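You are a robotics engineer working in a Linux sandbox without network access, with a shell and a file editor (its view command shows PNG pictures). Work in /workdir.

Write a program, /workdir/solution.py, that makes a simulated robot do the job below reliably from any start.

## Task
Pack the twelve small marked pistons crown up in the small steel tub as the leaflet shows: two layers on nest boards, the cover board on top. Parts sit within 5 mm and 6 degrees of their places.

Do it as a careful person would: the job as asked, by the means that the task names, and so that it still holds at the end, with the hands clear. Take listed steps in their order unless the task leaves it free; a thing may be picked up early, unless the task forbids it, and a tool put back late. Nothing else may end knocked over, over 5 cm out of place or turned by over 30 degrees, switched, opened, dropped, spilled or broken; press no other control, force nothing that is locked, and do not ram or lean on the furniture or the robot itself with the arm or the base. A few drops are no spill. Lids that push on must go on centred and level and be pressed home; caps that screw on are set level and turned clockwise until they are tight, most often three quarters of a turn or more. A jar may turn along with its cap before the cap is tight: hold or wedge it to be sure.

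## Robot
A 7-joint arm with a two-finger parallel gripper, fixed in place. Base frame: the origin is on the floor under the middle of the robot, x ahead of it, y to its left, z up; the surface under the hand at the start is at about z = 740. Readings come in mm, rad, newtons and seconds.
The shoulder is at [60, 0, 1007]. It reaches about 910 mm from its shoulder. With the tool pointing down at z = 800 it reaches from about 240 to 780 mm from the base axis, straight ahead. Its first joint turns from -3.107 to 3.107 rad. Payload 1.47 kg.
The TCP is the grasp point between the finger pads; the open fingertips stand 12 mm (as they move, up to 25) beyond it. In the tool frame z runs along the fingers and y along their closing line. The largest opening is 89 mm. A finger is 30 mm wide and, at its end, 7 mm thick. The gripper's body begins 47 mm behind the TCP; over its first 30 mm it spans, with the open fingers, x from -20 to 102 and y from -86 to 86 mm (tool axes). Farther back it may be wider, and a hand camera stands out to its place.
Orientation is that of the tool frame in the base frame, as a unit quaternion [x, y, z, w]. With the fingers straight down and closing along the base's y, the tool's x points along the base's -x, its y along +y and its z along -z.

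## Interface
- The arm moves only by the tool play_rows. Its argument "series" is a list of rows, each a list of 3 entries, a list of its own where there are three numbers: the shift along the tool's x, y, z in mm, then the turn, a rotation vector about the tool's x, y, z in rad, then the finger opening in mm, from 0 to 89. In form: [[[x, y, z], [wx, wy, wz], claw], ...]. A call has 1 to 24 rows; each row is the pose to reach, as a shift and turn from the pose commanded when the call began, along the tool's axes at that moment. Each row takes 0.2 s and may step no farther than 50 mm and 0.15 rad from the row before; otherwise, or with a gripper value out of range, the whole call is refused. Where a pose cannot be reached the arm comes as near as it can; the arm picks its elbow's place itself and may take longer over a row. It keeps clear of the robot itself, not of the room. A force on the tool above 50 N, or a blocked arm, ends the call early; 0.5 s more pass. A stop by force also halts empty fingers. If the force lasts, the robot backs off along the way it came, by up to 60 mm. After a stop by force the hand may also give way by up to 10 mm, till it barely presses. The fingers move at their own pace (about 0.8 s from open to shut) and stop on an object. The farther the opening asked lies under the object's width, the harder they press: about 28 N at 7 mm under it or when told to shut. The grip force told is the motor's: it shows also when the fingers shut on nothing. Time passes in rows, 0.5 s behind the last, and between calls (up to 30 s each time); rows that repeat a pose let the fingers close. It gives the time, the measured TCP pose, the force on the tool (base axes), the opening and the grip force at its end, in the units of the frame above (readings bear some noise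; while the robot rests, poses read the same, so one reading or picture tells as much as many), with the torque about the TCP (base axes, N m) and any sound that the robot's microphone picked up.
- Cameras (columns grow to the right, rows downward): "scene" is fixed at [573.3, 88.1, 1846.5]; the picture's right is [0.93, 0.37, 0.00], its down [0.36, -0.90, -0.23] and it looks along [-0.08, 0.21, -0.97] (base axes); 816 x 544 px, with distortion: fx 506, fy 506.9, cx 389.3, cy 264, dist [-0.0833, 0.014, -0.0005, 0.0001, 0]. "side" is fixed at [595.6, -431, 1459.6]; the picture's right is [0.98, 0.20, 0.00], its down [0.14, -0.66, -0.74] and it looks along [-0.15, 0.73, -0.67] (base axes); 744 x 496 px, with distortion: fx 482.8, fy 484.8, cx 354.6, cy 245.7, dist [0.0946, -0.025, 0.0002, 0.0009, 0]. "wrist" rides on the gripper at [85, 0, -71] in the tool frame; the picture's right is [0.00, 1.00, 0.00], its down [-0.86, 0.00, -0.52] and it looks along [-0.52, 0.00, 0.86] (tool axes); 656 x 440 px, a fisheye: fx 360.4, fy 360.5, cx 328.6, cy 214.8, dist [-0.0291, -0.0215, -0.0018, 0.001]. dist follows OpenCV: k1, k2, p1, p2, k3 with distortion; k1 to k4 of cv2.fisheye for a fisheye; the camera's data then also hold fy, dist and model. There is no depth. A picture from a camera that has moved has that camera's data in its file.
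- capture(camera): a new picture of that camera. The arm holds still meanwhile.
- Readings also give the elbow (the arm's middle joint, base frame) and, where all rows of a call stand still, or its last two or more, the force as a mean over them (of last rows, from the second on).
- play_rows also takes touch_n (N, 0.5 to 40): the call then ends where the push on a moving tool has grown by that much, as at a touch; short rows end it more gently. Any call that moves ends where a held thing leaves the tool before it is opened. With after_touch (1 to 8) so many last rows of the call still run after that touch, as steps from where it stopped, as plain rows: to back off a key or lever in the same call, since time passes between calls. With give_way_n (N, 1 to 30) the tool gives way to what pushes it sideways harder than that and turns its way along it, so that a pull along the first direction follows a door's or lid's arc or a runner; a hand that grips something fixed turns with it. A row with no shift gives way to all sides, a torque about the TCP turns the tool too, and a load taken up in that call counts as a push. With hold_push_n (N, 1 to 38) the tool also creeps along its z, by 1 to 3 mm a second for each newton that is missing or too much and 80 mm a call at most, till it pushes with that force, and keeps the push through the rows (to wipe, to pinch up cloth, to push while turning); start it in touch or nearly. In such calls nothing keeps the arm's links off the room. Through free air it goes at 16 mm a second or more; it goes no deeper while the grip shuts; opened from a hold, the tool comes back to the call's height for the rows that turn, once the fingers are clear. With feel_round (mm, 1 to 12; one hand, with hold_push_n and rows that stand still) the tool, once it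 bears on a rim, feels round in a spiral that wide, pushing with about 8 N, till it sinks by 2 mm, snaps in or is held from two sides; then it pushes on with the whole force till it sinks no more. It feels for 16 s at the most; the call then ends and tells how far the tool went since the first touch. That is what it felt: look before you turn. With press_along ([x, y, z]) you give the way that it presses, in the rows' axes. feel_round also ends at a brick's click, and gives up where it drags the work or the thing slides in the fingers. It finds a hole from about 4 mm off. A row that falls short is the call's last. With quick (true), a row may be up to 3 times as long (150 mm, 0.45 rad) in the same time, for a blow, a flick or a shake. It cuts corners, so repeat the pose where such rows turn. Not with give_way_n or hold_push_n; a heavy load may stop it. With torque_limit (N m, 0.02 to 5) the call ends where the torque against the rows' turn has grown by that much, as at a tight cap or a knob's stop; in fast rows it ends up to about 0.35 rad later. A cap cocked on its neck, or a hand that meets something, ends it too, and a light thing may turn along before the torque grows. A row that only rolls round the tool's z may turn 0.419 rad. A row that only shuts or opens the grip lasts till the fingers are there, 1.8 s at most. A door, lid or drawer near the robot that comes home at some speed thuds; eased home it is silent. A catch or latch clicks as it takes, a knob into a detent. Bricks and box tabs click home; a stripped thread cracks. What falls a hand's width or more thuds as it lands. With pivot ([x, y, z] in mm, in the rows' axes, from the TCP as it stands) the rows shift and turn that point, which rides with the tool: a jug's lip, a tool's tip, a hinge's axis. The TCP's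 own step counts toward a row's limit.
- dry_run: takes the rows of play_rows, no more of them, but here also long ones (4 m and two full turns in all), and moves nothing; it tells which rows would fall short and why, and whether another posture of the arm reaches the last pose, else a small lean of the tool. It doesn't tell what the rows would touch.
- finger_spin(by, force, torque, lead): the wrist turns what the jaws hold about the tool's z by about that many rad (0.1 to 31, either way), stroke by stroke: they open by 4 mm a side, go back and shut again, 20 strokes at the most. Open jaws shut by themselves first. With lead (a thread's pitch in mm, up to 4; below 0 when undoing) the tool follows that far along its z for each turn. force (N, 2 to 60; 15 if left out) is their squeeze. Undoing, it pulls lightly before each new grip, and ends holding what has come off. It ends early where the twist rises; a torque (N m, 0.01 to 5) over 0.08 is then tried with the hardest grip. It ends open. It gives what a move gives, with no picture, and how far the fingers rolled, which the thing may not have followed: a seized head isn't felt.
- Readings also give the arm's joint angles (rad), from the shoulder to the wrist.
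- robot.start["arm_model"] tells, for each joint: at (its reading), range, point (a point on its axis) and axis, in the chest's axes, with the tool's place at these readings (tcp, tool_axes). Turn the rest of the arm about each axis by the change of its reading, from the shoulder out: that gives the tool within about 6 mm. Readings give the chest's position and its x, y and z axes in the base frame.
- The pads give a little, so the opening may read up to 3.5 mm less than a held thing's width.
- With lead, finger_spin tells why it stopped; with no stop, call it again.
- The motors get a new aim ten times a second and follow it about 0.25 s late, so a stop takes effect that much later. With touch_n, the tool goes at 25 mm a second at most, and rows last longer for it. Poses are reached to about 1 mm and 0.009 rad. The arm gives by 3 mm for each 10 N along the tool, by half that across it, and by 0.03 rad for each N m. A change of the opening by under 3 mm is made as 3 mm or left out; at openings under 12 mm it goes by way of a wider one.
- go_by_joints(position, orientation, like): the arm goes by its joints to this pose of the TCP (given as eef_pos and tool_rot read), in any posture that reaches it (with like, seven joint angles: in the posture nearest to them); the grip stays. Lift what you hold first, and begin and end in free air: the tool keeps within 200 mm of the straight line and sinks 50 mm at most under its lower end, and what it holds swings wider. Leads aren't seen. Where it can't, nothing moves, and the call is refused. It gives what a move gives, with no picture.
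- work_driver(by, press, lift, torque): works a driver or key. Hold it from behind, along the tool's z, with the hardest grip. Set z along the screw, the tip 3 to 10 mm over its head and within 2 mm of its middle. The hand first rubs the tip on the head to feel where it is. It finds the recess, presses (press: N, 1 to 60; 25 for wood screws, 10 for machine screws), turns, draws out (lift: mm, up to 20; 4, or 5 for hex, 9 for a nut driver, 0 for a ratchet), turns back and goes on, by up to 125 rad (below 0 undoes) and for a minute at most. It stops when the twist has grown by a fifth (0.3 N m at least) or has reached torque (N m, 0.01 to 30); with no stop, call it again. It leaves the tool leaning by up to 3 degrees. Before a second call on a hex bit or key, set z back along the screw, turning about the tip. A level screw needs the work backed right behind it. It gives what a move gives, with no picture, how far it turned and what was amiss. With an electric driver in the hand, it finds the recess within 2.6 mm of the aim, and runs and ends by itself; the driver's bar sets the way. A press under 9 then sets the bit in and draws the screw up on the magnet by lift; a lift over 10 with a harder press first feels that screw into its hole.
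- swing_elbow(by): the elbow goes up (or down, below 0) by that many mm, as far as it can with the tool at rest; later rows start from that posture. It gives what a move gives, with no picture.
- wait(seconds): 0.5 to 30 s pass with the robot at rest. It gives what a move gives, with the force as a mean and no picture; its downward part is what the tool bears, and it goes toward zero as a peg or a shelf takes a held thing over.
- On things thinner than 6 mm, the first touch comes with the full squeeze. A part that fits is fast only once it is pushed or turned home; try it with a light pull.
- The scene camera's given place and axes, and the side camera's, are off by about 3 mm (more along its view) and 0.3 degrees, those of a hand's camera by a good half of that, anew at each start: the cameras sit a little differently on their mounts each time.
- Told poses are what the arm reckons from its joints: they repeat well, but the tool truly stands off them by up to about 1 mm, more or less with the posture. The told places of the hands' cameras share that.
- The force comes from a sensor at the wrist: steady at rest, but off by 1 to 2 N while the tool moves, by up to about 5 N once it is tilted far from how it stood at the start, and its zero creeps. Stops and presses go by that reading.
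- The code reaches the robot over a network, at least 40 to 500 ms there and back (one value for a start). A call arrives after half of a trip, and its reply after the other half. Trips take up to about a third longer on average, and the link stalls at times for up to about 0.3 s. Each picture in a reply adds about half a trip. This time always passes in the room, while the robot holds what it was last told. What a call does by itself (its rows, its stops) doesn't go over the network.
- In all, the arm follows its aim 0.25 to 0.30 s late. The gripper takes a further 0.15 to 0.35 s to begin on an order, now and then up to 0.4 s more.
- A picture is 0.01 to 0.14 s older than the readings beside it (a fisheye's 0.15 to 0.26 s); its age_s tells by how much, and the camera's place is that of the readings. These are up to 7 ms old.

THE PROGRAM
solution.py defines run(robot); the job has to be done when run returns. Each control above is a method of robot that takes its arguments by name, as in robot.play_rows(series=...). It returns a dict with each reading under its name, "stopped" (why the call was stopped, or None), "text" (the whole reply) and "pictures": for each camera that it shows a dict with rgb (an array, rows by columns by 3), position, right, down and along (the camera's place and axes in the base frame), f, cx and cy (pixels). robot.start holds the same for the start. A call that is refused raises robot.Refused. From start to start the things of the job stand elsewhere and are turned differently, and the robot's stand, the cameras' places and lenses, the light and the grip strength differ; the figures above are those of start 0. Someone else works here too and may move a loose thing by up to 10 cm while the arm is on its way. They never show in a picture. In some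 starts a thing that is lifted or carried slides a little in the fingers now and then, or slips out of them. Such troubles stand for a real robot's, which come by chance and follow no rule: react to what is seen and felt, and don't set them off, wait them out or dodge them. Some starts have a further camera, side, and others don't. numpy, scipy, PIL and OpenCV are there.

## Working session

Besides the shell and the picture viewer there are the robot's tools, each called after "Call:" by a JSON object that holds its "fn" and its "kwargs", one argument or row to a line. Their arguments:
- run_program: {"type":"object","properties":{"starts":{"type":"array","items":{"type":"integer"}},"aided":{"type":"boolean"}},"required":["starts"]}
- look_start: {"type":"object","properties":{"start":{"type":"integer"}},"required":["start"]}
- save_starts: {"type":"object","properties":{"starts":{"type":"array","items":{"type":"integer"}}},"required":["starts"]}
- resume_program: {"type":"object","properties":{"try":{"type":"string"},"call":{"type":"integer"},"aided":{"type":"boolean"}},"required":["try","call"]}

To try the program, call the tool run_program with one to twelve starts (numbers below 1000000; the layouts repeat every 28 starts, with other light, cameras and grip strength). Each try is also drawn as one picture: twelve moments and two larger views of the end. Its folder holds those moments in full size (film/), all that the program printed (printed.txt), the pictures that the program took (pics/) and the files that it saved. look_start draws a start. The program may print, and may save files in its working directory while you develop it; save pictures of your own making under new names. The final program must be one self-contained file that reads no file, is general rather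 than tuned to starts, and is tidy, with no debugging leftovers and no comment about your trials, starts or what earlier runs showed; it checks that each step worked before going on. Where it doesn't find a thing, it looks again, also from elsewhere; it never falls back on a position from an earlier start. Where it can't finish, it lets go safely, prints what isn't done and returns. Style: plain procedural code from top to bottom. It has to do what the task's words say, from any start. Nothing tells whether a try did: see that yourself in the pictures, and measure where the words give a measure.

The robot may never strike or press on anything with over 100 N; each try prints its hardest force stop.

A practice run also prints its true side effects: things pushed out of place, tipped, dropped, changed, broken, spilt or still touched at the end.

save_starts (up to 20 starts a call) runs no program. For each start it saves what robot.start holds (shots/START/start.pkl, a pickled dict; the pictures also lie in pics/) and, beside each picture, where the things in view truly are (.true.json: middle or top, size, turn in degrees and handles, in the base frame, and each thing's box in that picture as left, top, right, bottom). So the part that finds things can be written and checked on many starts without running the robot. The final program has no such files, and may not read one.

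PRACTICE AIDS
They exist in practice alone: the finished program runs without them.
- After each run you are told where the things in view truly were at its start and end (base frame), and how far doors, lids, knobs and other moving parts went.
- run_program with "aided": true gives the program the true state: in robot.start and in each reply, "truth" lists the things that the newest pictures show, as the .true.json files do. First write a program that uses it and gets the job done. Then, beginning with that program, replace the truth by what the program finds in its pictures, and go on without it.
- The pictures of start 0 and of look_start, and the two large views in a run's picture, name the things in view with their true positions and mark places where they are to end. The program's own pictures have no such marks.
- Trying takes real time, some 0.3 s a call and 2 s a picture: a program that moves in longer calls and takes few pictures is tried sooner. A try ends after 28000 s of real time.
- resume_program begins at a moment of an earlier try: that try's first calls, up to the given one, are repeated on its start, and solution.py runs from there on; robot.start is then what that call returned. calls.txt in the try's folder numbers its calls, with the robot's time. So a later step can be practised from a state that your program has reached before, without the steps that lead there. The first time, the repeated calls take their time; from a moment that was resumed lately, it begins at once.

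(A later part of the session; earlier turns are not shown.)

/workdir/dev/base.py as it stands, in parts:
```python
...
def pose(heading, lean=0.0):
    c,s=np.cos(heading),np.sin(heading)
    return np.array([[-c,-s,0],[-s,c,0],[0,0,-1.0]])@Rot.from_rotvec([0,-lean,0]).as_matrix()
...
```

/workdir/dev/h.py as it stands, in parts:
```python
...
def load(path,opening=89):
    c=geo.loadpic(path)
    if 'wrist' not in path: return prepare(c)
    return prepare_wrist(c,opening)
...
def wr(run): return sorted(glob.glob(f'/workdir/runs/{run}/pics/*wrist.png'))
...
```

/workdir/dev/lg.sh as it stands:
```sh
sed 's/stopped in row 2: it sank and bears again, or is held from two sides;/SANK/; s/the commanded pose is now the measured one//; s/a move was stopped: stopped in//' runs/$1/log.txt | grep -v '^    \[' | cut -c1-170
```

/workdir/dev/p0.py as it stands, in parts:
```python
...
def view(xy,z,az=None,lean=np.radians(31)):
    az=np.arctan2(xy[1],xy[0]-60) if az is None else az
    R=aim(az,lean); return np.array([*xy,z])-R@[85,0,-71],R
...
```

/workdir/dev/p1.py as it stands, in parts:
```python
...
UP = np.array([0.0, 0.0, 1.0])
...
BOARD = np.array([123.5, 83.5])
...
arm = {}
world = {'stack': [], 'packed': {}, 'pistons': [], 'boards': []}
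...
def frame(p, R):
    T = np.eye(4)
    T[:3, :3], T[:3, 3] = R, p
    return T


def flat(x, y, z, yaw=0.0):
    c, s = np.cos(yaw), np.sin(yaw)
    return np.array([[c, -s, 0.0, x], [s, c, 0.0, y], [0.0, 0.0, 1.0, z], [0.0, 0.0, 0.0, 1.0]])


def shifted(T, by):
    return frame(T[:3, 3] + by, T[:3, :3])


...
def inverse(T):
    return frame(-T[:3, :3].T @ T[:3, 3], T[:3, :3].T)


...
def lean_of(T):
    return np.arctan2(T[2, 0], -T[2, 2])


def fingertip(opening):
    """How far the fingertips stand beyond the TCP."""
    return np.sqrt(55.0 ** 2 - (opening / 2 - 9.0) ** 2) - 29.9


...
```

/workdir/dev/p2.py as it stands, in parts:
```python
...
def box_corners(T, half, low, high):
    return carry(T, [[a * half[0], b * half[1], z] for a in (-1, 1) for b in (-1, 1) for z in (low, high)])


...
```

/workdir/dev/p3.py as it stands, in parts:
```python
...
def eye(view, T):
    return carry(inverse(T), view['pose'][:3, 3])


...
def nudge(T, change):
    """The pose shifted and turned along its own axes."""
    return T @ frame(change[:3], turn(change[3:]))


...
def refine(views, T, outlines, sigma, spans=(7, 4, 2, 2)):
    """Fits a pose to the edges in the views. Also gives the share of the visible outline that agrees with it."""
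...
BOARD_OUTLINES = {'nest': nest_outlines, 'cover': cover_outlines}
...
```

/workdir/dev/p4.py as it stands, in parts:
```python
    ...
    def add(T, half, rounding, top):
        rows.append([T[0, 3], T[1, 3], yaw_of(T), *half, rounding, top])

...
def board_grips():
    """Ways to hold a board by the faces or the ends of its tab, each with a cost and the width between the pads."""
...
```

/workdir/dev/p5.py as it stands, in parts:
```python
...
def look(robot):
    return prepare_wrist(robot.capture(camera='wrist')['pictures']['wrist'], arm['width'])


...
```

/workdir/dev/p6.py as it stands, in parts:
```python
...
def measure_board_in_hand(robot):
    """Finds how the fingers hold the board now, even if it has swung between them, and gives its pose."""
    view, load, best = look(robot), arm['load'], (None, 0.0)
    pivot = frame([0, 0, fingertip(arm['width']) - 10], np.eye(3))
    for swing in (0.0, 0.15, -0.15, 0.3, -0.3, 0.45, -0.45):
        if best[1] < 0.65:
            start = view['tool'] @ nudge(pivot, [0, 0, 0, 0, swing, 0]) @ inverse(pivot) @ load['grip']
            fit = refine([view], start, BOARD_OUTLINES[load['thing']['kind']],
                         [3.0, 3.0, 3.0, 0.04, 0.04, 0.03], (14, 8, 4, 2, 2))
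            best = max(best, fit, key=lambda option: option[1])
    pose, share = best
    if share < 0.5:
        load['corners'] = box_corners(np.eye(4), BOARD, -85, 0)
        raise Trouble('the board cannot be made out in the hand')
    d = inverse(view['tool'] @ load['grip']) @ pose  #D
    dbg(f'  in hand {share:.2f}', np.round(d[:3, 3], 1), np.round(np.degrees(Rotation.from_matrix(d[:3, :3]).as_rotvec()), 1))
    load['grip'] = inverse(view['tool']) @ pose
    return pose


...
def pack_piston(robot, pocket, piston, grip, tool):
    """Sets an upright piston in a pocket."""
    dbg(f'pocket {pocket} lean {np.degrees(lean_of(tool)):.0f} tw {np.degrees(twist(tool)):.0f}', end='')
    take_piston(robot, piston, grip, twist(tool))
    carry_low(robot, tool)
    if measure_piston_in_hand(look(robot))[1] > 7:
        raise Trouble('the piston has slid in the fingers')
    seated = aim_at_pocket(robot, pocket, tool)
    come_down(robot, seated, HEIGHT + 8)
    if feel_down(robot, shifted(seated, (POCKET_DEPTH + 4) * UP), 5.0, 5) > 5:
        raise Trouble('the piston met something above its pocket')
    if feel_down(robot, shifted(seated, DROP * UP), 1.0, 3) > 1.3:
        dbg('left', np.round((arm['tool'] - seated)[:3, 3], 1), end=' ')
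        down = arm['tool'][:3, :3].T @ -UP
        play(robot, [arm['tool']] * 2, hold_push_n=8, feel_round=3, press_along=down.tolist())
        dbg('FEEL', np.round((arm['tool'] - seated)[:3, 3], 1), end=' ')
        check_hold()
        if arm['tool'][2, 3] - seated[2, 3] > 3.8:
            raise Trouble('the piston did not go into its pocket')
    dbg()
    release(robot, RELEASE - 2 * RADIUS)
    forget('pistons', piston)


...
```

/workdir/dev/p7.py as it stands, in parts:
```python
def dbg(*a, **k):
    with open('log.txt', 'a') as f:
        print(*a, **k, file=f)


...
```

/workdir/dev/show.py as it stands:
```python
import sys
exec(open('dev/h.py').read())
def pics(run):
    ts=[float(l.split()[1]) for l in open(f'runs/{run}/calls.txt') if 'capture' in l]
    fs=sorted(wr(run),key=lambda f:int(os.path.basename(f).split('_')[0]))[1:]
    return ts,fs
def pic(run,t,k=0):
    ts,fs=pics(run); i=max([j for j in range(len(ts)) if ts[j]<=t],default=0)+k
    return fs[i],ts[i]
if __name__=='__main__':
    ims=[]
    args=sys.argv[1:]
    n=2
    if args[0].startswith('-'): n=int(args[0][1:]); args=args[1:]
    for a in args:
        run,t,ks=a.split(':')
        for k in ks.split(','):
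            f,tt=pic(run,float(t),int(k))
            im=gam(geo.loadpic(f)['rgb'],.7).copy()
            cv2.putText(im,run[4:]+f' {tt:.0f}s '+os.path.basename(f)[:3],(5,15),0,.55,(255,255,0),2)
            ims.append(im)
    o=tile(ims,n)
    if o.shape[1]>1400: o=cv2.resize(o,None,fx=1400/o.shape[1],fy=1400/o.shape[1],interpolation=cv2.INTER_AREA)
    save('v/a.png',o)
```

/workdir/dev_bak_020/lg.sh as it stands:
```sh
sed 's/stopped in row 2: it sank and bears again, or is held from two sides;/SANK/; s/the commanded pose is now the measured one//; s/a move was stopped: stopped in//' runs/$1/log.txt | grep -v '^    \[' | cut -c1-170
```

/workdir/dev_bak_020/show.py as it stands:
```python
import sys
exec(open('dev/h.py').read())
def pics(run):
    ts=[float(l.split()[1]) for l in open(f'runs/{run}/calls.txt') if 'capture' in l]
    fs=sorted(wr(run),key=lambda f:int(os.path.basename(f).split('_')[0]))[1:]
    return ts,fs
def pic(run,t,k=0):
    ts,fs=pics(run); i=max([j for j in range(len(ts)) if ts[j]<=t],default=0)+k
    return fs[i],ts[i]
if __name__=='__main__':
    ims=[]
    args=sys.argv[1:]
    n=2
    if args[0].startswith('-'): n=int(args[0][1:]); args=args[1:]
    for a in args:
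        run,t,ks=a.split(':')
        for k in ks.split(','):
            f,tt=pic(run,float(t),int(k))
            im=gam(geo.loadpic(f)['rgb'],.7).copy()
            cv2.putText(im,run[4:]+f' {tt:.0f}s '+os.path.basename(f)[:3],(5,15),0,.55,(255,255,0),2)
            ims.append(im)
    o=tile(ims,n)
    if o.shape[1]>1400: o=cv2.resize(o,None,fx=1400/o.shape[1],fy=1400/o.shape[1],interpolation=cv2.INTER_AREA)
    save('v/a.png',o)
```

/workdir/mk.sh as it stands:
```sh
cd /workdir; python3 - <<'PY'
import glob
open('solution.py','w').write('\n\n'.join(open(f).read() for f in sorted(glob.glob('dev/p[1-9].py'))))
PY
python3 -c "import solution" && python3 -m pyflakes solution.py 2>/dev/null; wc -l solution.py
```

```bash
cd /workdir && cat dev/p4.py
```

```text
# ---------------------------------------------------------------- where the hand can be

@functools.cache
def hand_points(opening):
    parts = finger_parts(opening) + [prism(*part, 8.0) for part in BODY]
    lens = prism(*LENS, 9.0)
    camera = [lens + [CAMERA[0], 0, 0], lens * [1, 0.7, 1] + [CAMERA[0] - 36, 0, -15]]
    return np.vstack(parts + camera + [prism(*BACK, 6.0) - [45.0, 0, 0]])


def posture(T):
    """With the elbow up: how far the wrist is from the shoulder, how much it is bent and how far it is rolled."""
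    along = T[:3, 2]
    flange = T[:3, 3] - 247.0 * along
    forearm = unit(flange - SHOULDER)
    for _ in range(3):
        away = unit(forearm - (forearm @ along) * along)
        line = flange - 76.0 * away - SHOULDER
        span, line = np.linalg.norm(line), unit(line)
        droop = np.arccos(np.clip((351.0 ** 2 + span ** 2 - 297.7 ** 2) / (702.0 * span), -1, 1)) + 0.22
        forearm = np.cos(droop) * line + np.sin(droop) * unit(line[2] * line - UP)
    return span, np.arccos(forearm @ along), np.arctan2(T[:3, 1] @ away, T[:3, 0] @ away)


def twist(T):
    """The heading of the hand against the way from the shoulder; half a turn lies beyond the last joint's range."""
    return wrap(heading_of(T) - azimuth(T[:3, 3]))


def within_reach(T):
    span, bend, roll = posture(T)
    return 250 < span < SPAN and bend > 0.2 and abs(roll) < 2.65 and abs(twist(T)) < 2.7


def eased(T):
    """The pose, leaned outwards as far as the arm's length demands."""
    axis = unit(np.cross(T[:3, 3] - SHOULDER, UP))
    for _ in range(4):
        T = frame(T[:3, 3], turn(axis * np.clip((posture(T)[0] - SPAN) / 230, 0, 0.15)) @ T[:3, :3])
    return T


def blocks(skip=None, tub=None):
    """The table, the tub's four walls and all else, as rows of x, y, yaw, half length, half width, rounding and top."""
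    rows = [[0, 0, 0, 3000, 3000, 0, TABLE]]

    def add(T, half, rounding, top):
        rows.append([T[0, 3], T[1, 3], yaw_of(T), *half, rounding, top])

    middle, wall = (TUB_OUTSIDE + TUB_INSIDE) / 2, (TUB_OUTSIDE - TUB_INSIDE) / 2
    tub = world['tub'] if tub is None else tub
    for side in (1, -1):
        add(tub @ flat(side * middle[0], 0, 0), (wall[0], TUB_OUTSIDE[1]), 0, RIM)
        add(tub @ flat(0, side * middle[1], 0), (TUB_OUTSIDE[0], wall[1]), 0, RIM)
    for thing in world['boards'] + world['stack'][-1:] + world['pistons'] + list(world['packed'].values()):
        T = thing['pose']
        if thing is skip:
            continue
        if thing['kind'] in THICKNESS:
            add(T, BOARD, 0, box_corners(T, BOARD, 0, 0)[:, 2].max())
            add(T, TAB[:2], 0, T[2, 3] + TAB[2])
        elif thing['kind'] == 'fallen':
            length = HEIGHT / 2 * np.hypot(T[0, 2], T[1, 2]) + RADIUS * T[2, 2]
            top = T[2, 3] + resting_height(T[:3, 2])
            add(flat(*T[:3, 3], np.arctan2(T[1, 2], T[0, 2])), (length - 8, RADIUS - 8), 8, top)
        else:
            add(T, (0, 0), RADIUS, T[2, 3] + HEIGHT / 2)
    return np.array(rows)


def map_value(key, points):
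    cells = (points[..., :2] - SHOULDER[:2] + MAP_HALF).clip(0, 2 * MAP_HALF) / MAP_STEP
    return sample(world[key], cells.reshape(len(cells), -1, 2)).reshape(cells.shape[:-1])


def gaps(points, obstacles):
    """How far each point is beside each obstacle, and how far above it."""
    x, y, yaw, half_u, half_v, rounding, top = obstacles.T
    dx, dy = points[:, :1] - x, points[:, 1:2] - y
    u = np.abs(dx * np.cos(yaw) + dy * np.sin(yaw)) - half_u
    v = np.abs(dy * np.cos(yaw) - dx * np.sin(yaw)) - half_v
    return np.hypot(u.clip(0), v.clip(0)) + np.minimum(np.maximum(u, v), 0) - rounding, points[:, 2:] - top


def clearance(points, obstacles):
    """The least gap between the points and the obstacles. Off the table there is only room higher up."""
    room = (25 + 0.4 * (points[:, 2] - TABLE) - map_value('beyond', points)).min()
    return np.maximum(*gaps(points[points[:, 2] < obstacles[:, 6].max() + 20], obstacles)).min(initial=room)


def best_tool(places, grip, opening, obstacles, wish=0.0):
    """Cost and pose of the tool at the place that leaves it most room, with a twist near the wish, for this grip."""
    def cost(T, points):
        gap = clearance(carry(T, points), obstacles)
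        return 6.0 / min(gap, 15.0) + 0.1 * abs(twist(T) - wish) if gap > 2.5 else np.inf

    obstacles = obstacles[gaps(places[0][None, :3, 3], obstacles)[0][0] < 260]
    hand, tools, best = hand_points(opening), places @ inverse(grip), (np.inf, None)
    rough = [cost(T, hand[::11]) for T in tools]
    for k in np.argsort(rough):
        if rough[k] < best[0] and within_reach(shifted(tools[k], 10 * UP)):
            best = min(best, (cost(tools[k], hand), tools[k]), key=lambda option: option[0])
    return best


def any_yaw(T, step=15):
    return [flat(*T[:3, 3], yaw) for yaw in yaw_of(T) + np.radians(np.arange(0, 360, step))]


def grip_of(lean, middle):
    """The pose in the tool's frame of a level thing whose origin lies at this x and z between the pads."""
    return frame([middle[0], 0.0, middle[1]], aim(0.0, lean).T)


def piston_grips():
    """Ways to hold a standing piston by its upper end, the best first, each with a cost."""
    grips = []
    for lean in np.radians([0, 5, 10, 16, 24, 32, 40, -5, -10, -16]):
        for depth in (28.0, 20.0, 16.0, 12.0):
            for shift in (0.0, 7.0, -7.0):
                middle = (shift - (HEIGHT - depth) / 2 * np.sin(lean),
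                          fingertip(2 * RADIUS) + (HEIGHT / 2 - depth) * np.cos(lean))
                if abs(shift) + depth * abs(np.sin(lean)) / 2 < 11:
                    grips.append((2 * abs(lean) + 0.004 * (28 - depth) ** 2 + 0.05 * abs(shift), grip_of(lean, middle)))
    return sorted(grips, key=lambda grip: grip[0])


def middle_grip(lean):
    """The grip with the pads over a piston's middle, which holds it standing or lying."""
    return grip_of(lean, (0.0, fingertip(2 * RADIUS) - 9.0))


def board_grips():
    """Ways to hold a board by the faces or the ends of its tab, each with a cost and the width between the pads."""
    grips = []
    for lean in np.radians([0, 8, 16, 24, 32, 40, -8, -16]):
        depth = (fingertip(6.0) * np.cos(lean) + 15 * abs(np.sin(lean)) - 10.0) / np.cos(lean)
        for quarter in range(4):
            grip = grip_of(lean, (0.0, depth)) @ flat(0, 0, -13.0, quarter * np.pi / 2)
            grips.append((1.5 * abs(lean) + 1.5 * (quarter % 2), grip, 2 * TAB[1 - quarter % 2]))
    return grips


def board_place():
    return shifted(world['tub'], (BOARD_TOPS[len(world['stack'])] - RIM) * UP)


def piston_place(pocket):
    return world['stack'][-1]['pose'] @ flat(*POCKETS[pocket], HEIGHT / 2 - POCKET_DEPTH)


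def plan_board(board, places=None):
    """Cost, grip, width and goal of the best way to take a board and lay it in the tub or at one of the places."""
    places = places or any_yaw(board_place(), 360 if board['kind'] == 'cover' else 180)
    obstacles, options = blocks(board), []
    for cost, grip, width in board_grips():
        cost += best_tool([board['pose']], grip, width + 20, obstacles)[0]
        more, tool = best_tool(places, grip, width + 10, obstacles)
        options.append((cost + more, grip, width, tool))
    return min(options, key=lambda option: option[0])


def way_from_rim(board):
    """How far a board has to move sideways so as not to catch under the rim of the tub when it is lifted."""
    T = inverse(world['tub']) @ board['pose']
    edge = np.vstack([carry(T, rectangle(BOARD, 0.0)[:, :3]), box_corners(T, BOARD, 0, 0)])[:, :2]
    beyond = np.abs(edge) - TUB_OUTSIDE
    nearest = beyond.max(1).argmin()
    axis = beyond[nearest].argmax()
    return world['tub'][:3, axis] * np.sign(edge[nearest, axis]) * max(10 - beyond[nearest, axis], 0)


def plan_draw(board):
    """The tool's pose with a fingertip in a pocket of the board, and the way to draw it nearer without turning it."""
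    middle, obstacles, options = board['pose'][:3, 3], blocks(board), []
    outline = carry(board['pose'], rectangle(BOARD, 0.0)[:, :3])
    for centre in POCKETS:
        hook = carry(board['pose'], [*centre, 0])
        way = unit(hook - middle)
        gain = way @ unit((SHOULDER - middle) * [1, 1, 0])
        crowding = max(-gaps(outline + DRAW * way, obstacles[1:])[0].min(), 0)
        for lean in np.radians([16, 24, 32, 40]) if gain > 0.5 else []:
            places = [flat(*hook - 5.5 * UP, azimuth(hook))]
            cost, tool = best_tool(places, grip_of(lean, (-15.0, fingertip(0.0))), 0.0, obstacles)
            options.append((cost + lean - 2 * gain + 0.05 * crowding, tool, (DRAW + 22) * way))
    return min(options, key=lambda option: option[0])[1:]


def lies_within(T, middle, half):
    return (np.abs(carry(inverse(middle), T[:3, 3])[:2]) < half).all()


def in_tub(T):
    return lies_within(T, world['tub'], TUB_INSIDE)


def in_the_way(piston):
    """Whether a loose piston lies in the tub or on a nest board."""
    nests = [board['pose'] for board in world['boards'] if board['kind'] == 'nest']
    return in_tub(piston['pose']) or any(lies_within(piston['pose'], T, BOARD) for T in nests)


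def pick_tool(piston, grip, wish=0.0):
    return best_tool(any_yaw(piston['pose']), grip, PICK, blocks(piston), wish)


def easiest_grip(piston):
    return next((grip for _, grip in piston_grips() if pick_tool(piston, grip)[0] < 1.2), None)


def plan_fallen(piston):
    """The best way to take a fallen piston, as a cost, the tool's pose and the opening. Shutting squares it up."""
    T, obstacles, best = piston['pose'], blocks(piston), (np.inf, None, None)
    for place in any_yaw(flat(*T[:3, 3], np.arctan2(T[1, 2], T[0, 2]))):
        along = abs(place[:3, 1] @ T[:3, 2])
        across = np.sqrt(max(1 - along ** 2, 0))
        for margin, higher in ((14, 0), (8, 0), (8, 14 if T[2, 2] > 0.9 else 5)):
            opening = HEIGHT * along + 2 * RADIUS * across + margin
            for lean in np.radians([0, 12, -12, 24, -24, 36]):
                cost = 4 * min(along, across + 0.2) + abs(lean) + 0.1 * (14 - margin) + 0.05 * higher
                if cost + 0.4 < best[0]:
                    more, tool = best_tool([shifted(place, higher * UP)], middle_grip(lean), opening, obstacles)
                    best = min(best, (cost + more, tool, opening), key=lambda option: option[0])
    return best


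def pocket_options(place, obstacles, slack):
    """The best grips for setting a piston in a pocket, as cost, grip and the tool's pose."""
    places, options = any_yaw(shifted(place, DROP * UP)), []
    for cost, grip in piston_grips():
        if not options or cost + 0.4 < options[0][0] + slack:
            more, tool = best_tool(places, grip, RELEASE, obstacles)
            options = sorted(options + [(cost + more, grip, tool)], key=lambda option: option[0])
    return [option for option in options if option[0] < options[0][0] + slack]


def plan_piston(pockets):
    """A pocket, an upright piston and a grip that suits both; far pistons go first."""
    pistons = sorted((p for p in world['pistons'] if p['kind'] == 'up'), key=lambda p: -distance(p['pose'][:3, 3]))
    for pocket in pockets if pistons else []:
        for _, grip, tool in pocket_options(piston_place(pocket), blocks(), 1.0):
            for piston in pistons:
                if pick_tool(piston, grip)[0] < 1.6:
                    return pocket, piston, grip, tool
    return None


def plan_centring():
    """Where the pistons of a full layer sit off their places: the tool's pose at the tab, and the move that helps."""
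    nest, tub, places = world['stack'][-1], world['tub'], POCKETS @ [1, 1j]
    middles = carry(inverse(tub), [world['packed'][k]['pose'][:3, 3] for k in range(len(POCKETS))]) @ [1, 1j, 0]
    layer = tub @ flat(middles.mean().real, middles.mean().imag, 0, np.angle(middles @ places.conj()))
    dbg(f'layer worst {np.abs(middles - places).max():.1f}', np.round(middles.mean(), 1), round(np.degrees(np.angle(middles @ places.conj())), 2))
    if np.abs(middles - places).max() < 2.8 or nest.get('centrings', 0) == 3:
        return None
    for lean in np.radians([0, 5, 10]):
        grip = grip_of(lean, (0.0, fingertip(2 * TAB[0]))) @ flat(0, 0, -15.0, np.pi / 2)
        tool = best_tool(any_yaw(nest['pose'], 180), grip, 2 * TAB[0] + 10, blocks(nest))[1]
        if tool is not None:
            return tool, tub @ inverse(layer)
    return None


def plan_pull():
    """How far the tub has to come nearer for the hand to reach well into all its corners."""
    tub, best = world['tub'], (np.inf, 0.0)
    towards = unit((SHOULDER - tub[:3, 3]) * [1, 1, 0])
    foot = np.vstack([rectangle(TUB_INSIDE + 4, 0.0)[:, :3], box_corners(np.eye(4), TUB_INSIDE + 4, 0, 0)])
    for pull in (0.0, 15.0, 25.0, 35.0, 44.0):
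        moved = shifted(tub, pull * towards)
        if pull and gaps(carry(moved, foot), blocks()[5:])[0].min() < 3:
            break
        places = [moved @ flat(u, v, BOARD_TOPS[0] + HEIGHT / 2 - POCKET_DEPTH - RIM) for u, v in POCKETS[:4]]
        worst = max(min([9.0] + [o[0] for o in pocket_options(p, blocks(tub=moved)[:5], 0.01)]) for p in places)
        best = min(best, (worst, pull))
        if worst < 2.4:
            break
    return best[1] * towards


def free_spots(piston):
    """Places on the table with room round them, those near the piston and well inside the table first."""
    spots = np.array([polar(world['ahead'] + a, r, TABLE + HEIGHT / 2)
                      for a in np.arange(-1.1, 1.1, 0.04) for r in range(400, 721, 20)])
    spots = spots[(map_value('within', spots) > 70) & (gaps(spots, blocks(piston)[1:])[0].min(1) > 55)]
    costs = np.linalg.norm(spots - piston['pose'][:3, 3], axis=1) - 1.5 * map_value('within', spots).clip(0, 130)
    return [spot for spot in spots[np.argsort(costs)] if not in_tub(flat(*spot))]


def turning_spot(piston):
    """A free place, with a heading, where the hand has room to turn a piston over; None if there is none."""
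    obstacles, hand = blocks(piston)[1:], hand_points(2 * RADIUS + 14)
    grips = [middle_grip(lean) for lean in TURN_FROM + np.array([0.0, 1.0, 0.33, 0.67]) * np.pi / 2]
    for spot in free_spots(piston):
        for heading in np.radians([90, -90, 65, -65, 115, -115, 45, -45]):
            place = flat(*spot, azimuth(spot) + heading)
            tools = [place @ inverse(grip) for grip in grips]
            if all(within_reach(shifted(T, 20 * UP)) and clearance(carry(T, hand), obstacles) > 12 for T in tools):
                return place
    return None


def plan_move():
    """A loose piston to move, its new place and whether it can be turned there; if not, moving it makes room."""
    pistons = [p for p in world['pistons'] if in_the_way(p)] or world['pistons']
    pistons = [p for p in pistons if p['kind'] == 'fallen' or easiest_grip(p) is not None]
    pistons.sort(key=lambda p: (p['kind'] == 'up', distance(p['pose'][:3, 3])))
    for piston in pistons:
        place = turning_spot(piston)
        if place is not None:
            return piston, place, True
    for piston in pistons:
        spots = free_spots(piston)
        if spots:
            return piston, flat(*max(spots, key=distance)), False
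    raise Trouble('no further piston is to be seen within reach')


def plan_low_carry(goal):
    """Poses that take the held piston low over free table towards the goal and away from the edges."""
    load, best = arm['load'], (np.inf, [])
    points = np.vstack([hand_points(arm['width'])[::2], carry(load['grip'], load['corners'])])
    obstacles, way = blocks(load['thing'])[1:], (goal - arm['tool'])[:3, 3] * [1, 1, 0]
    for lift in (HOVER, HOVER + HEIGHT + 2):
        start = shifted(arm['tool'], lift * UP)
        least = min(10.0, clearance(carry(start, points), obstacles) - 1)
        for bearing in (0.0, 0.35, -0.35, 0.7, -0.7, 1.05, -1.05):
            end = frame(start[:3, 3] + turn(bearing * UP) @ way, goal[:3, :3])
            for T in [start] + line_to(start, end, 0.3):
                if not within_reach(T) or clearance(carry(T, points), obstacles) < least:
                    break
                middle = (T @ load['grip'])[None, :3, 3]
                risk = (apart(T, goal) - 3 * min(map_value('within', middle)[0], 130)
                        - 3 * min(gaps(middle, obstacles[:4])[0].min(), 80))
                risk = 3 * lift + (-2000 if stride(T, frame([*goal[:2, 3], T[2, 3]], goal[:3, :3])) < 0.01 else risk)
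                best = min(best, (risk, [start, T]), key=lambda option: option[0])
    return best[1]
```

```bash
cd /workdir && cat > dev/ih.py <<'E'
import re,sys
exec(open('dev/h.py').read())
def cases(run):
    tr=[l for l in open(f'runs/{run}/trace.txt') if not l.startswith('REF')]
    fs=sorted(wr(run),key=lambda f:int(os.path.basename(f).split('_')[0]))[1:]
    heads=re.findall(r'(nest|cover): lean (-?\d+) width ([\d.]+)',open(f'runs/{run}/log.txt').read())
    st=sorted(glob.glob(f'runs/{run}/state_*.pkl'),key=lambda f:int(f.split('_')[-1][:-4]))
    mount=pickle.load(open(st[-1],'rb'))[1]
    k=-1;h=-1;out=[];intake=False
    for l in tr:
        if 'pack_board>take>come_down' in l and not intake: h+=1; out.append([heads[h],[]])
        intake='pack_board>take>' in l
        if ' capt ' in l:
            k+=1
            if 'measure_board_in_hand' in l and 'pack_board' in l: out[-1][1].append(fs[k])
    return mount,[o for o in out if o[1]]
def nominal(lean,width):
    for c,g,w in board_grips():
        if w==width and abs(np.degrees(lean_of(flat(0,0,0)@inverse(g)))-lean)<1: return g
def old(view,grip,kind,width):
    best=(None,0.0); pivot = frame([0, 0, fingertip(width) - 10], np.eye(3))
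    for swing in (0.0, 0.15, -0.15, 0.3, -0.3, 0.45, -0.45):
        if best[1] < 0.65:
            start = view['tool'] @ nudge(pivot, [0, 0, 0, 0, swing, 0]) @ inverse(pivot) @ grip
            fit = refine([view], start, BOARD_OUTLINES[kind],[3.0, 3.0, 3.0, 0.04, 0.04, 0.03], (14, 8, 4, 2, 2))
            best = max(best, fit, key=lambda option: option[1])
    return best
def new(view,grip,kind,width):
    best=(None,0.0); pivot = frame([0, 0, fingertip(width) - 10], np.eye(3))
    axes=np.abs(grip[:3,:3].T)
    sigma=[*axes@[3.0,1.0,3.0],*axes@[0.01,0.04,0.01]]
    for swing in (0.0, 0.15, -0.15, 0.3, -0.3, 0.45, -0.45):
        for slide in (0.0,6.0,12.0) if best[1] < 0.75 else ():
            start = shifted(view['tool'] @ nudge(pivot, [0, 0, 0, 0, swing, 0]) @ inverse(pivot) @ grip,-slide*UP)
            fit = refine([view], start, BOARD_OUTLINES[kind],sigma, (14, 8, 4, 2, 2))
            best = max(best, fit, key=lambda option: option[1]+0.03*(option is best))
    return best
def desc(view,g0,fit):
    if fit[0] is None: return 'none'
    G=inverse(view['tool'])@fit[0]
    return f"{fit[1]:.2f} {np.round(G[:3,3]-g0[:3,3],1)} {np.round(np.degrees(Rotation.from_matrix(G[:3,:3]@g0[:3,:3].T).as_rotvec()),1)}"
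if __name__=='__main__':
  np.set_printoptions(suppress=True)
  for run in sys.argv[1:]:
    run=os.path.basename(run)
    a,cs=cases(run); arm.update(a)
    for (kind,lean,width),fs in cs:
        g0=nominal(float(lean),float(width)); go=gn=g0
        for f in fs:
            v=load(f,float(width))
            o=old(v,go,kind,float(width)); n=new(v,gn,kind,float(width))
            if o[0] is not None: go=inverse(v['tool'])@o[0]
            if n[0] is not None: gn=inverse(v['tool'])@n[0]
            d=np.abs(box_corners(go,BOARD,0,0)-box_corners(gn,BOARD,0,0)).max()
            print('DIFF' if d>1.2 else 'same',run[-7:],kind,lean,width,os.path.basename(f)[:3],f'{d:.1f} |',desc(v,g0,o),'|',desc(v,g0,n))
E
python3 dev/ih.py runs/029_start84
```

```text
same start84 nest 0 6.0 037 0.0 | 0.82 [ 1.2 -0.2  0.9] [ 0.  -0.1  0.2] | 0.82 [ 1.2 -0.2  0.9] [ 0.  -0.1  0.2]
same start84 nest 0 6.0 047 0.0 | 0.87 [ 1.1 -0.2  1.1] [ 0.1 -0.2  0.2] | 0.87 [ 1.1 -0.2  1.1] [ 0.1 -0.2  0.2]
same start84 nest 8 6.0 217 0.0 | 0.75 [ 0.7 -0.3  1. ] [0.1 0.2 0.1] | 0.75 [ 0.7 -0.3  1. ] [0.1 0.2 0.1]
same start84 nest 8 6.0 225 0.0 | 0.78 [ 0.7 -0.3  1. ] [0.2 0.2 0.2] | 0.78 [ 0.7 -0.3  1. ] [0.1 0.2 0.2]
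same start84 nest 8 6.0 233 0.1 | 0.86 [ 0.6 -0.3  1.2] [0.3 0.1 0.2] | 0.86 [ 0.6 -0.3  1.2] [0.3 0.1 0.2]
DIFF start84 cover -8 6.0 560 9.0 | 0.68 [-0.3 -4.   8.8] [-1.   1.7 -1.4] | 1.00 [ 0.8  0.  12.5] [-0.2 -0.2  0.1]
DIFF start84 cover -8 6.0 567 14.4 | 0.64 [-0.7 -4.7  7.4] [-4.3  3.7 -2. ] | 0.97 [-2.2  2.6 12.7] [-1.8  1.1 -0. ]
DIFF start84 cover -8 6.0 574 16.1 | 0.93 [ 1.6 -7.2  4.9] [-4.4  7.4 -2.5] | 1.00 [ 1.5  1.3 12. ] [-2.6  4.3  0. ]
DIFF start84 cover -8 6.0 581 16.7 | 0.88 [ 3.4 -3.8  1.9] [-1.8  8.4 -1.7] | 1.00 [ 3.   1.9 11.9] [-4.5  7.   0.4]
same start84 cover -8 6.0 620 0.0 | 1.00 [ 0.1 -0.   0.6] [ 0.  -0.1  0. ] | 1.00 [ 0.1 -0.1  0.6] [ 0.  -0.1  0. ]
same start84 cover -8 6.0 627 0.0 | 1.00 [ 0.1 -0.1  0.6] [ 0.1 -0.1  0.1] | 1.00 [ 0.1 -0.1  0.6] [ 0.1 -0.1  0.1]
same start84 cover -8 6.0 634 0.0 | 1.00 [0.1 0.1 0.5] [-0.1 -0.1  0.1] | 1.00 [0.1 0.1 0.5] [-0.1 -0.1  0.1]
```

```bash
cd /workdir && nproc; ls -d runs/020_* runs/021_* runs/029_* | xargs -P 4 -n 3 python3 dev/ih.py > v/ih.txt 2>&1; grep -c same v/ih.txt; grep -v '^same' v/ih.txt | cut -c1-170; awk '/^same/{split($0,a,"|"); split(a[3],b," "); if (b[1]<0.7) print}' v/ih.txt | cut -c1-170 | head -20
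```

```text
2
189
DIFF start84 cover -8 6.0 560 9.0 | 0.68 [-0.3 -4.   8.8] [-1.   1.7 -1.4] | 1.00 [ 0.8  0.  12.5] [-0.2 -0.2  0.1]
DIFF start84 cover -8 6.0 567 14.4 | 0.64 [-0.7 -4.7  7.4] [-4.3  3.7 -2. ] | 0.97 [-2.2  2.6 12.7] [-1.8  1.1 -0. ]
DIFF start84 cover -8 6.0 574 16.1 | 0.93 [ 1.6 -7.2  4.9] [-4.4  7.4 -2.5] | 1.00 [ 1.5  1.3 12. ] [-2.6  4.3  0. ]
DIFF start84 cover -8 6.0 581 16.7 | 0.88 [ 3.4 -3.8  1.9] [-1.8  8.4 -1.7] | 1.00 [ 3.   1.9 11.9] [-4.5  7.   0.4]
same start70 nest 16 30.0 075 0.0 | 0.69 [ 1.8 -0.2  0.9] [-0.   0.3 -0.2] | 0.69 [ 1.8 -0.2  0.9] [-0.   0.3 -0.2]
```

```bash
cd /workdir && python3 - <<'E'
p='dev/p6.py'; s=open(p).read()
old=s[s.index('    """Finds how the fingers hold the board now'):s.index("    pose, share = best\n    if share < 0.5:\n        load['corners']")]
new='''    """Finds how the fingers hold the board now, even if it has slid or swung between them, and gives its pose."""
    view, load, best = look(robot), arm['load'], (None, 0.0)
    pivot, axes = frame([0, 0, fingertip(arm['width']) - 10], np.eye(3)), np.abs(load['grip'][:3, :3].T)
    for swing in (0.0, 0.15, -0.15, 0.3, -0.3, 0.45, -0.45):
        swung = view['tool'] @ nudge(pivot, [0, 0, 0, 0, swing, 0]) @ inverse(pivot) @ load['grip']
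        for slide in (0.0, 6.0, 12.0) if best[1] < 0.75 else ():
            fit = refine([view], shifted(swung, -slide * UP), BOARD_OUTLINES[load['thing']['kind']],
                         [*axes @ [3.0, 1.0, 3.0], *axes @ [0.01, 0.04, 0.01]], (14, 8, 4, 2, 2))
            best = max(best, fit, key=lambda option: option[1] + 0.03 * (option is best))
'''
s=s.replace(old,new); open(p,'w').write(s)
E
for a in "80 29[0-9]|30[0-9]|31[0-5]" "83 1[78][0-9]|19[0-9]" "88 8[89][0-9]|90[0-5]"; do set -- $a; echo == $1; grep -E " t($2)\.[0-9] " runs/029_start$1/trace.txt | cut -c1-360 | sed 's/e\[[^]]*\]//; s/the commanded pose is now the measured one//' | grep -v "survey\|go_home"; done
```

```text
== 80
125 play pack_piston t299.5 [639.5, 433.5, 792.9] h-4 l6 w51.7 F[0.3, 6.0, 5.1]  n2 miss[2.4, 1.6, -0.2]
126 play let_go>put_back>travel>glide t303.0 [464.3, 572.2, 911.0] h-8 l5 w51.7 F[-0.4, 0.0, -1.2]  n13 miss[-0.6, -6.8, -6.8]
127 play let_go>put_back>come_down>glide t304.0 [465.0, 579.0, 917.8] h-9 l5 w51.7 F[-0.4, -0.3, -0.9]  n2 miss[0.1, 0.0, -0.0]
128 play let_go>put_back>come_down>glide t308.1 [465.5, 578.9, 829.7] h-9 l6 w51.7 F[-0.3, 0.0, -1.0]  n3 miss[0.6, -0.1, -0.1]
129 play let_go>put_back>set_down>feel_down t310.6 [464.4, 579.7, 786.4] h-9 l6 w51.7 F[-0.3, -0.4, 1.6]  n9 miss[-0.5, 0.7, 1.6]
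130 play let_go>put_back>set_down>feel_down t311.9 [464.6, 579.8, 786.0] h-9 l6 w51.7 F[-0.3, -0.4, 1.1]  n9 miss[-0.3, 0.8, 10.2] ["stopped in row 4: the force on the tool changed by as much as was asked; the commanded pose now lies on the row's line, as far along as the tool got"]
131 play let_go>lift_clear>set_fingers t313.1 [464.5, 579.7, 785.9] h-9 l6 w58.3 F[0.1, 0.0, 0.4]  n1 miss[-0.1, -0.1, -0.1]
132 play let_go>lift_clear>glide t315.1 [465.6, 579.4, 959.9] h-8 l6 w58.3 F[-0.5, -0.2, 0.6]  n6 miss[1.1, -0.3, -0.1]
== 83
71 play pack_piston t186.0 [526.0, 367.8, 794.3] h-124 l25 w51.5 F[1.7, 2.0, 4.4]  n2 miss[-0.4, -3.9, -1.6]
72 play let_go>put_back>travel>glide t190.3 [186.6, 540.1, 917.3] h-125 l25 w51.5 F[0.0, -0.1, -1.6]  n17 miss[-0.1, -0.2, -0.8]
73 play let_go>put_back>come_down>glide t191.4 [187.0, 539.9, 917.8] h-125 l26 w51.5 F[-0.1, -0.1, -1.3]  n2 miss[0.3, -0.4, -0.3]
74 play let_go>put_back>come_down>glide t195.5 [186.9, 541.2, 830.4] h-125 l25 w51.5 F[-0.3, -0.3, -1.4]  n3 miss[0.2, 0.9, 0.3]
75 play let_go>put_back>set_down>feel_down t198.7 [186.2, 541.1, 787.3] h-124 l26 w51.5 F[-0.3, -0.1, 0.1]  n10 miss[-0.5, 0.8, 2.2] ["stopped in row 10: the force on the tool changed by as much as was asked; the commanded pose now lies on the row's line, as far along as the tool got"]
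76 play let_go>lift_clear>set_fingers t199.9 [186.4, 540.1, 787.2] h-124 l26 w58.5 F[-0.3, 0.1, 0.0]  n1 miss[0.2, -1.0, -0.1]
== 88
401 play pack_piston t890.9 [535.2, 471.2, 842.6] h-81 l1 w51.2 F[2.7, 2.6, 6.4]  n2 miss[-2.5, -7.1, -0.4]
402 play let_go>put_back>travel>glide t893.8 [672.9, 291.7, 912.5] h-80 l1 w51.2 F[0.4, -0.1, -0.7]  n11 miss[2.0, 0.1, -6.2]
403 play let_go>put_back>come_down>glide t894.8 [670.4, 291.1, 917.8] h-81 l1 w51.2 F[0.5, 0.5, -0.8]  n2 miss[-0.5, -0.5, -0.9]
404 play let_go>put_back>come_down>glide t899.0 [671.7, 292.2, 831.3] h-81 l0 w51.2 F[0.2, 0.1, -1.1]  n3 miss[0.8, 0.6, 0.6]
405 play let_go>put_back>set_down>feel_down t902.0 [670.9, 292.2, 786.8] h-81 l1 w51.2 F[0.6, 0.5, 0.1]  n10 miss[0.0, 0.6, 1.1] ["stopped in row 10: the force on the tool changed by as much as was asked; the commanded pose now lies on the row's line, as far along as the tool got"]
406 play let_go>put_back>set_down>feel_down t903.3 [671.0, 292.2, 786.8] h-81 l1 w51.2 F[0.6, 0.5, 0.5]  n9 miss[0.1, 0.6, 10.1] ["stopped in row 4: the force on the tool changed by as much as was asked; the commanded pose now lies on the row's line, as far along as the tool got"]
407 play let_go>lift_clear>set_fingers t904.5 [671.0, 292.2, 786.8] h-81 l1 w58.5 F[0.3, 0.4, 0.2]  n1 miss[0.0, 0.0, 0.0]
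```

```bash
cd /workdir && python3 dev/show.py -2 029_start78:168.9:-1,0 029_start82:545.9:-1,0; sh dev/lg.sh 029_start82 | grep -B6 -A8 "not where"; grep -E " t(16[0-9]|17[0-9])\.[0-9] " runs/029_start78/trace.txt | cut -c1-200 | sed 's/e\[[^]]*\]//'
```

```text
layer worst 2.3 (-1.5+0.1j) -0.08
draw
layer worst 2.6 (-1.7+0.2j) -0.21
draw
prepare down [765.  23.] [ 773. -103.] False 8

Trouble: 545.9 a piston is not where it was
tub 0.81 0.96 2 loose boards and ddduud in 5 views
layer worst 2.6 (-1.7+0.2j) -0.19
nest: lean 16 width 6.0 share 0.99
  in hand 0.86 [-1.4  0.3 -0.4] [0.7 0.1 0.1]
  dip -0.005 0.028 0.1
  in hand 0.87 [ 0.   0.2 -0.1] [ 0.5 -0.1 -0.1]
  left 0.9 miss 1.8
nest: share 0.98 miss 1.5 [-0.8 -0.6  0.9]
62 play pack_piston>carry_low>glide t168.9 [358.3, 361.0, 842.3] h-52 l-16 w52.2 F[0.0, 0.2, -1.7]  n17 miss[-0.3, -1.5, -1.2]
64 play let_go>put_back>carry_low>glide t176.7 [595.7, 102.0, 856.9] h-85 l-16 w52.2 F[0.8, 0.0, -1.7]  n11 miss[-0.0, 0.8, -1.4]
```

View /workdir/v/a.png

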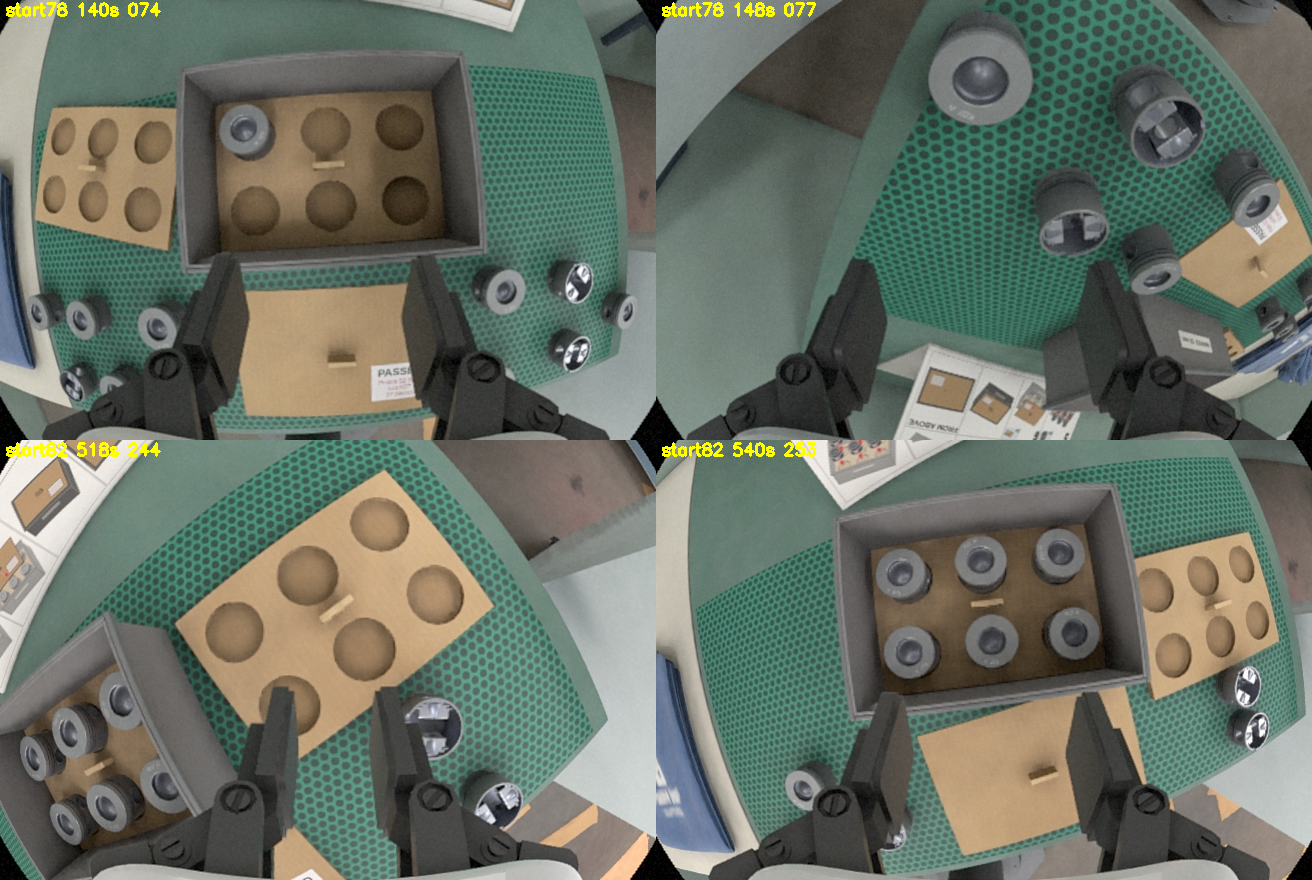

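```bash
cd /workdir && python3 dev/show.py -2 029_start78:168.9:1 029_start78:125:0; sed -n 64,68p runs/029_start78/trace.txt | cut -c1-260 | sed 's/e\[[^]]*\]//'
```

```text
64 play let_go>put_back>carry_low>glide t176.7 [595.7, 102.0, 856.9] h-85 l-16 w52.2 F[0.8, 0.0, -1.7]  n11 miss[-0.0, 0.8, -1.4]
65 play let_go>put_back>set_down>feel_down t180.1 [596.3, 100.8, 804.6] h-85 l-16 w51.4 F[1.2, -0.5, -0.9]  n15 miss[0.6, -0.4, 20.4] ["stopped in row 13: the force on the tool changed by as much as was asked; the commanded pose now lies 
66 play let_go>lift_clear>set_fingers t181.5 [596.3, 100.9, 804.6] h-85 l-16 w58.1 F[0.9, -0.3, -0.6]  n1 miss[0.0, 0.1, 0.0]
67 play let_go>lift_clear>glide t184.3 [594.7, 102.1, 960.1] h-85 l-16 w58.1 F[0.3, -0.4, -0.8]  n6 miss[-1.6, 1.2, 0.1]
68 go_b take_stock>go_home>go_elbow_up t186.8 [488.3, 360.5, 1140.1] h0 l31 w58.1 F[1.7, -1.1, -0.2] 
```

View /workdir/v/a.png

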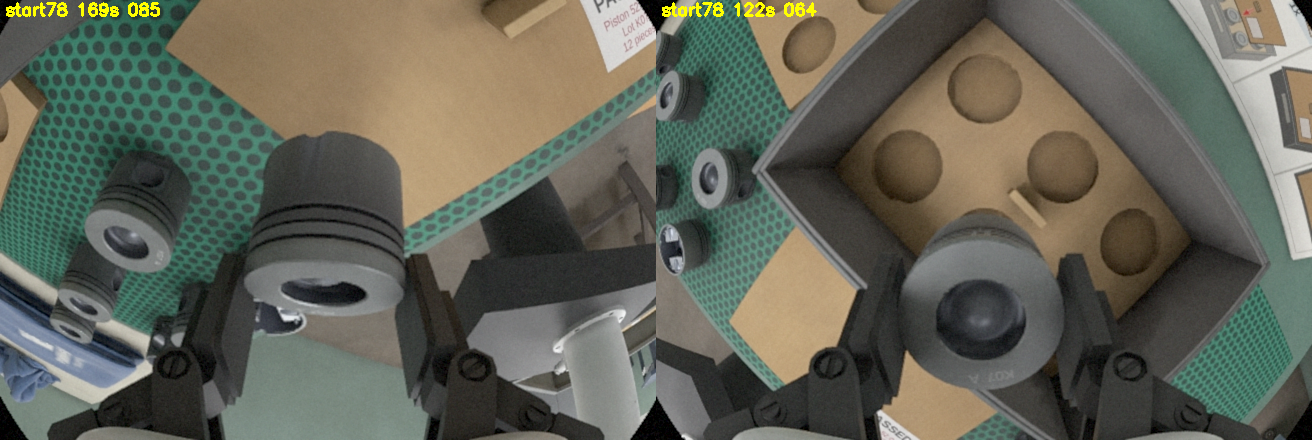

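```bash
cd /workdir && sed -i "s/        if arm\['tool'\]\[2, 3\] - seated\[2, 3\] > 3.8:/        if arm['tool'][2, 3] - seated[2, 3] > POCKET_DEPTH - 2:/" dev/p6.py && grep -n "POCKET_DEPTH - 2" dev/p6.py; cat dev/res.py dev/q2.py; ls runs/029_start8[0-4]/state_* | tr '\n' ' '
```

```text
467:        if arm['tool'][2, 3] - seated[2, 3] > POCKET_DEPTH - 2:
import sys,zlib,base64,subprocess
subprocess.run('sh mk.sh',shell=True)
s=open('solution.py').read()
if sys.argv[1]!='-':
    b=base64.b64encode(zlib.compress(open(f'runs/{sys.argv[1]}/state_{sys.argv[2]}.pkl','rb').read())).decode()
    s=s.replace('STATE = None',f'STATE = {b!r}')
if len(sys.argv)>3: s+='\n\n'+open(sys.argv[3]).read()
open('solution.py','w').write(s)
KIND = 'nest'
def DROPS(t, who, k):
    if who[:3] != ['pack_board', 'travel', 'glide'] or t.drops:
        return 0
    start = arm['tool']
    ways = [np.linalg.norm((start @ frame(r[0], np.eye(3)) - start)[:2, 3]) for r in k['series']]
    wish = t.rng.uniform(40, 330)
    dbg('wish', wish)
    return min(int(np.argmin(np.abs(np.array(ways) - wish))) + 1, 22)


_ns = next_step
def next_step(robot):
    if robot.drops and len(world['stack']) > LAYERS[0]:
        raise KeyboardInterrupt
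    if not robot.drops:
        LAYERS[0] = len(world['stack'])
    return _ns(robot)

LAYERS = [0]
_r = run
def run(robot):
    try:
        _r(robot)
    except KeyboardInterrupt:
        print('board packed')
runs/029_start80/state_108.pkl runs/029_start80/state_145.pkl runs/029_start80/state_163.pkl runs/029_start80/state_180.pkl runs/029_start80/state_19.pkl runs/029_start80/state_190.pkl runs/029_start80/state_209.pkl runs/029_start80/state_227.pkl runs/029_start80/state_244.pkl runs/029_start80/state_279.pkl runs/029_start80/state_305.pkl runs/029_start80/state_325.pkl runs/029_start80/state_352.pkl runs/029_start80/state_361.pkl runs/029_start80/state_38.pkl runs/029_start80/state_386.pkl runs/029_start80/state_403.pkl runs/029_start80/state_429.pkl runs/029_start80/state_448.pkl runs/029_start80/state_473.pkl runs/029_start80/state_492.pkl runs/029_start80/state_502.pkl runs/029_start80/state_520.pkl runs/029_start80/state_56.pkl runs/029_start80/state_73.pkl runs/029_start80/state_90.pkl runs/029_start81/state_104.pkl runs/029_start81/state_121.pkl runs/029_start81/state_139.pkl runs/029_start81/state_156.pkl runs/029_start81/state_17.pkl runs/029_start81/state_173.pkl runs/029_start81/state_183.pkl runs/029_start81/state_193.pkl runs/029_start81/state_212.pkl runs/029_start81/state_230.pkl runs/029_start81/state_24.pkl runs/029_start81/state_247.pkl runs/029_start81/state_272.pkl runs/029_start81/state_290.pkl runs/029_start81/state_315.pkl runs/029_start81/state_333.pkl runs/029_start81/state_358.pkl runs/029_start81/state_376.pkl runs/029_start81/state_401.pkl runs/029_start81/state_419.pkl runs/029_start81/state_437.pkl runs/029_start81/state_47.pkl runs/029_start81/state_68.pkl runs/029_start81/state_85.pkl runs/029_start82/state_102.pkl runs/029_start82/state_119.pkl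 runs/029_start82/state_137.pkl runs/029_start82/state_154.pkl runs/029_start82/state_17.pkl runs/029_start82/state_171.pkl runs/029_start82/state_181.pkl runs/029_start82/state_191.pkl runs/029_start82/state_201.pkl runs/029_start82/state_211.pkl runs/029_start82/state_228.pkl runs/029_start82/state_24.pkl runs/029_start82/state_247.pkl runs/029_start82/state_264.pkl runs/029_start82/state_281.pkl runs/029_start82/state_306.pkl runs/029_start82/state_324.pkl runs/029_start82/state_349.pkl runs/029_start82/state_368.pkl runs/029_start82/state_394.pkl runs/029_start82/state_412.pkl runs/029_start82/state_437.pkl runs/029_start82/state_44.pkl runs/029_start82/state_455.pkl runs/029_start82/state_474.pkl runs/029_start82/state_61.pkl runs/029_start82/state_84.pkl runs/029_start83/state_106.pkl runs/029_start83/state_125.pkl runs/029_start83/state_142.pkl runs/029_start83/state_160.pkl runs/029_start83/state_17.pkl runs/029_start83/state_178.pkl runs/029_start83/state_188.pkl runs/029_start83/state_207.pkl runs/029_start83/state_225.pkl runs/029_start83/state_242.pkl runs/029_start83/state_267.pkl runs/029_start83/state_285.pkl runs/029_start83/state_310.pkl runs/029_start83/state_330.pkl runs/029_start83/state_353.pkl runs/029_start83/state_36.pkl runs/029_start83/state_378.pkl runs/029_start83/state_404.pkl runs/029_start83/state_422.pkl runs/029_start83/state_447.pkl runs/029_start83/state_465.pkl runs/029_start83/state_476.pkl runs/029_start83/state_495.pkl runs/029_start83/state_53.pkl runs/029_start83/state_88.pkl runs/029_start84/state_115.pkl runs/029_start84/state_132.pkl runs/029_start84/state_150.pkl runs/029_start84/state_168.pkl runs/029_start84/state_17.pkl runs/029_start84/state_196.pkl runs/029_start84/state_214.pkl runs/029_start84/state_240.pkl runs/029_start84/state_258.pkl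 runs/029_start84/state_284.pkl runs/029_start84/state_302.pkl runs/029_start84/state_327.pkl runs/029_start84/state_346.pkl runs/029_start84/state_36.pkl runs/029_start84/state_371.pkl runs/029_start84/state_389.pkl runs/029_start84/state_417.pkl runs/029_start84/state_441.pkl runs/029_start84/state_450.pkl runs/029_start84/state_476.pkl runs/029_start84/state_494.pkl runs/029_start84/state_553.pkl runs/029_start84/state_578.pkl runs/029_start84/state_62.pkl runs/029_start84/state_79.pkl runs/029_start84/state_96.pkl 
```

```bash
cd /workdir && cat > dev/q3.py <<'E'
DONE = set()
def DROPS(t, who, k):
    n = len(world['stack'])
    if who[:3] != ['pack_board', 'travel', 'glide'] or n in DONE or n == 0:
        return 0
    DONE.add(n)
    start = arm['tool']
    ways = [np.linalg.norm((start @ frame(r[0], np.eye(3)) - start)[:2, 3]) for r in k['series']]
    wish = t.rng.uniform(0.15, 1.0) * max(ways)
    dbg('wish', wish, max(ways))
    return min(int(np.argmin(np.abs(np.array(ways) - wish))) + 1, 22)
E
python3 dev/res.py - - dev/q3.py
```

```text
1844 solution.py
```

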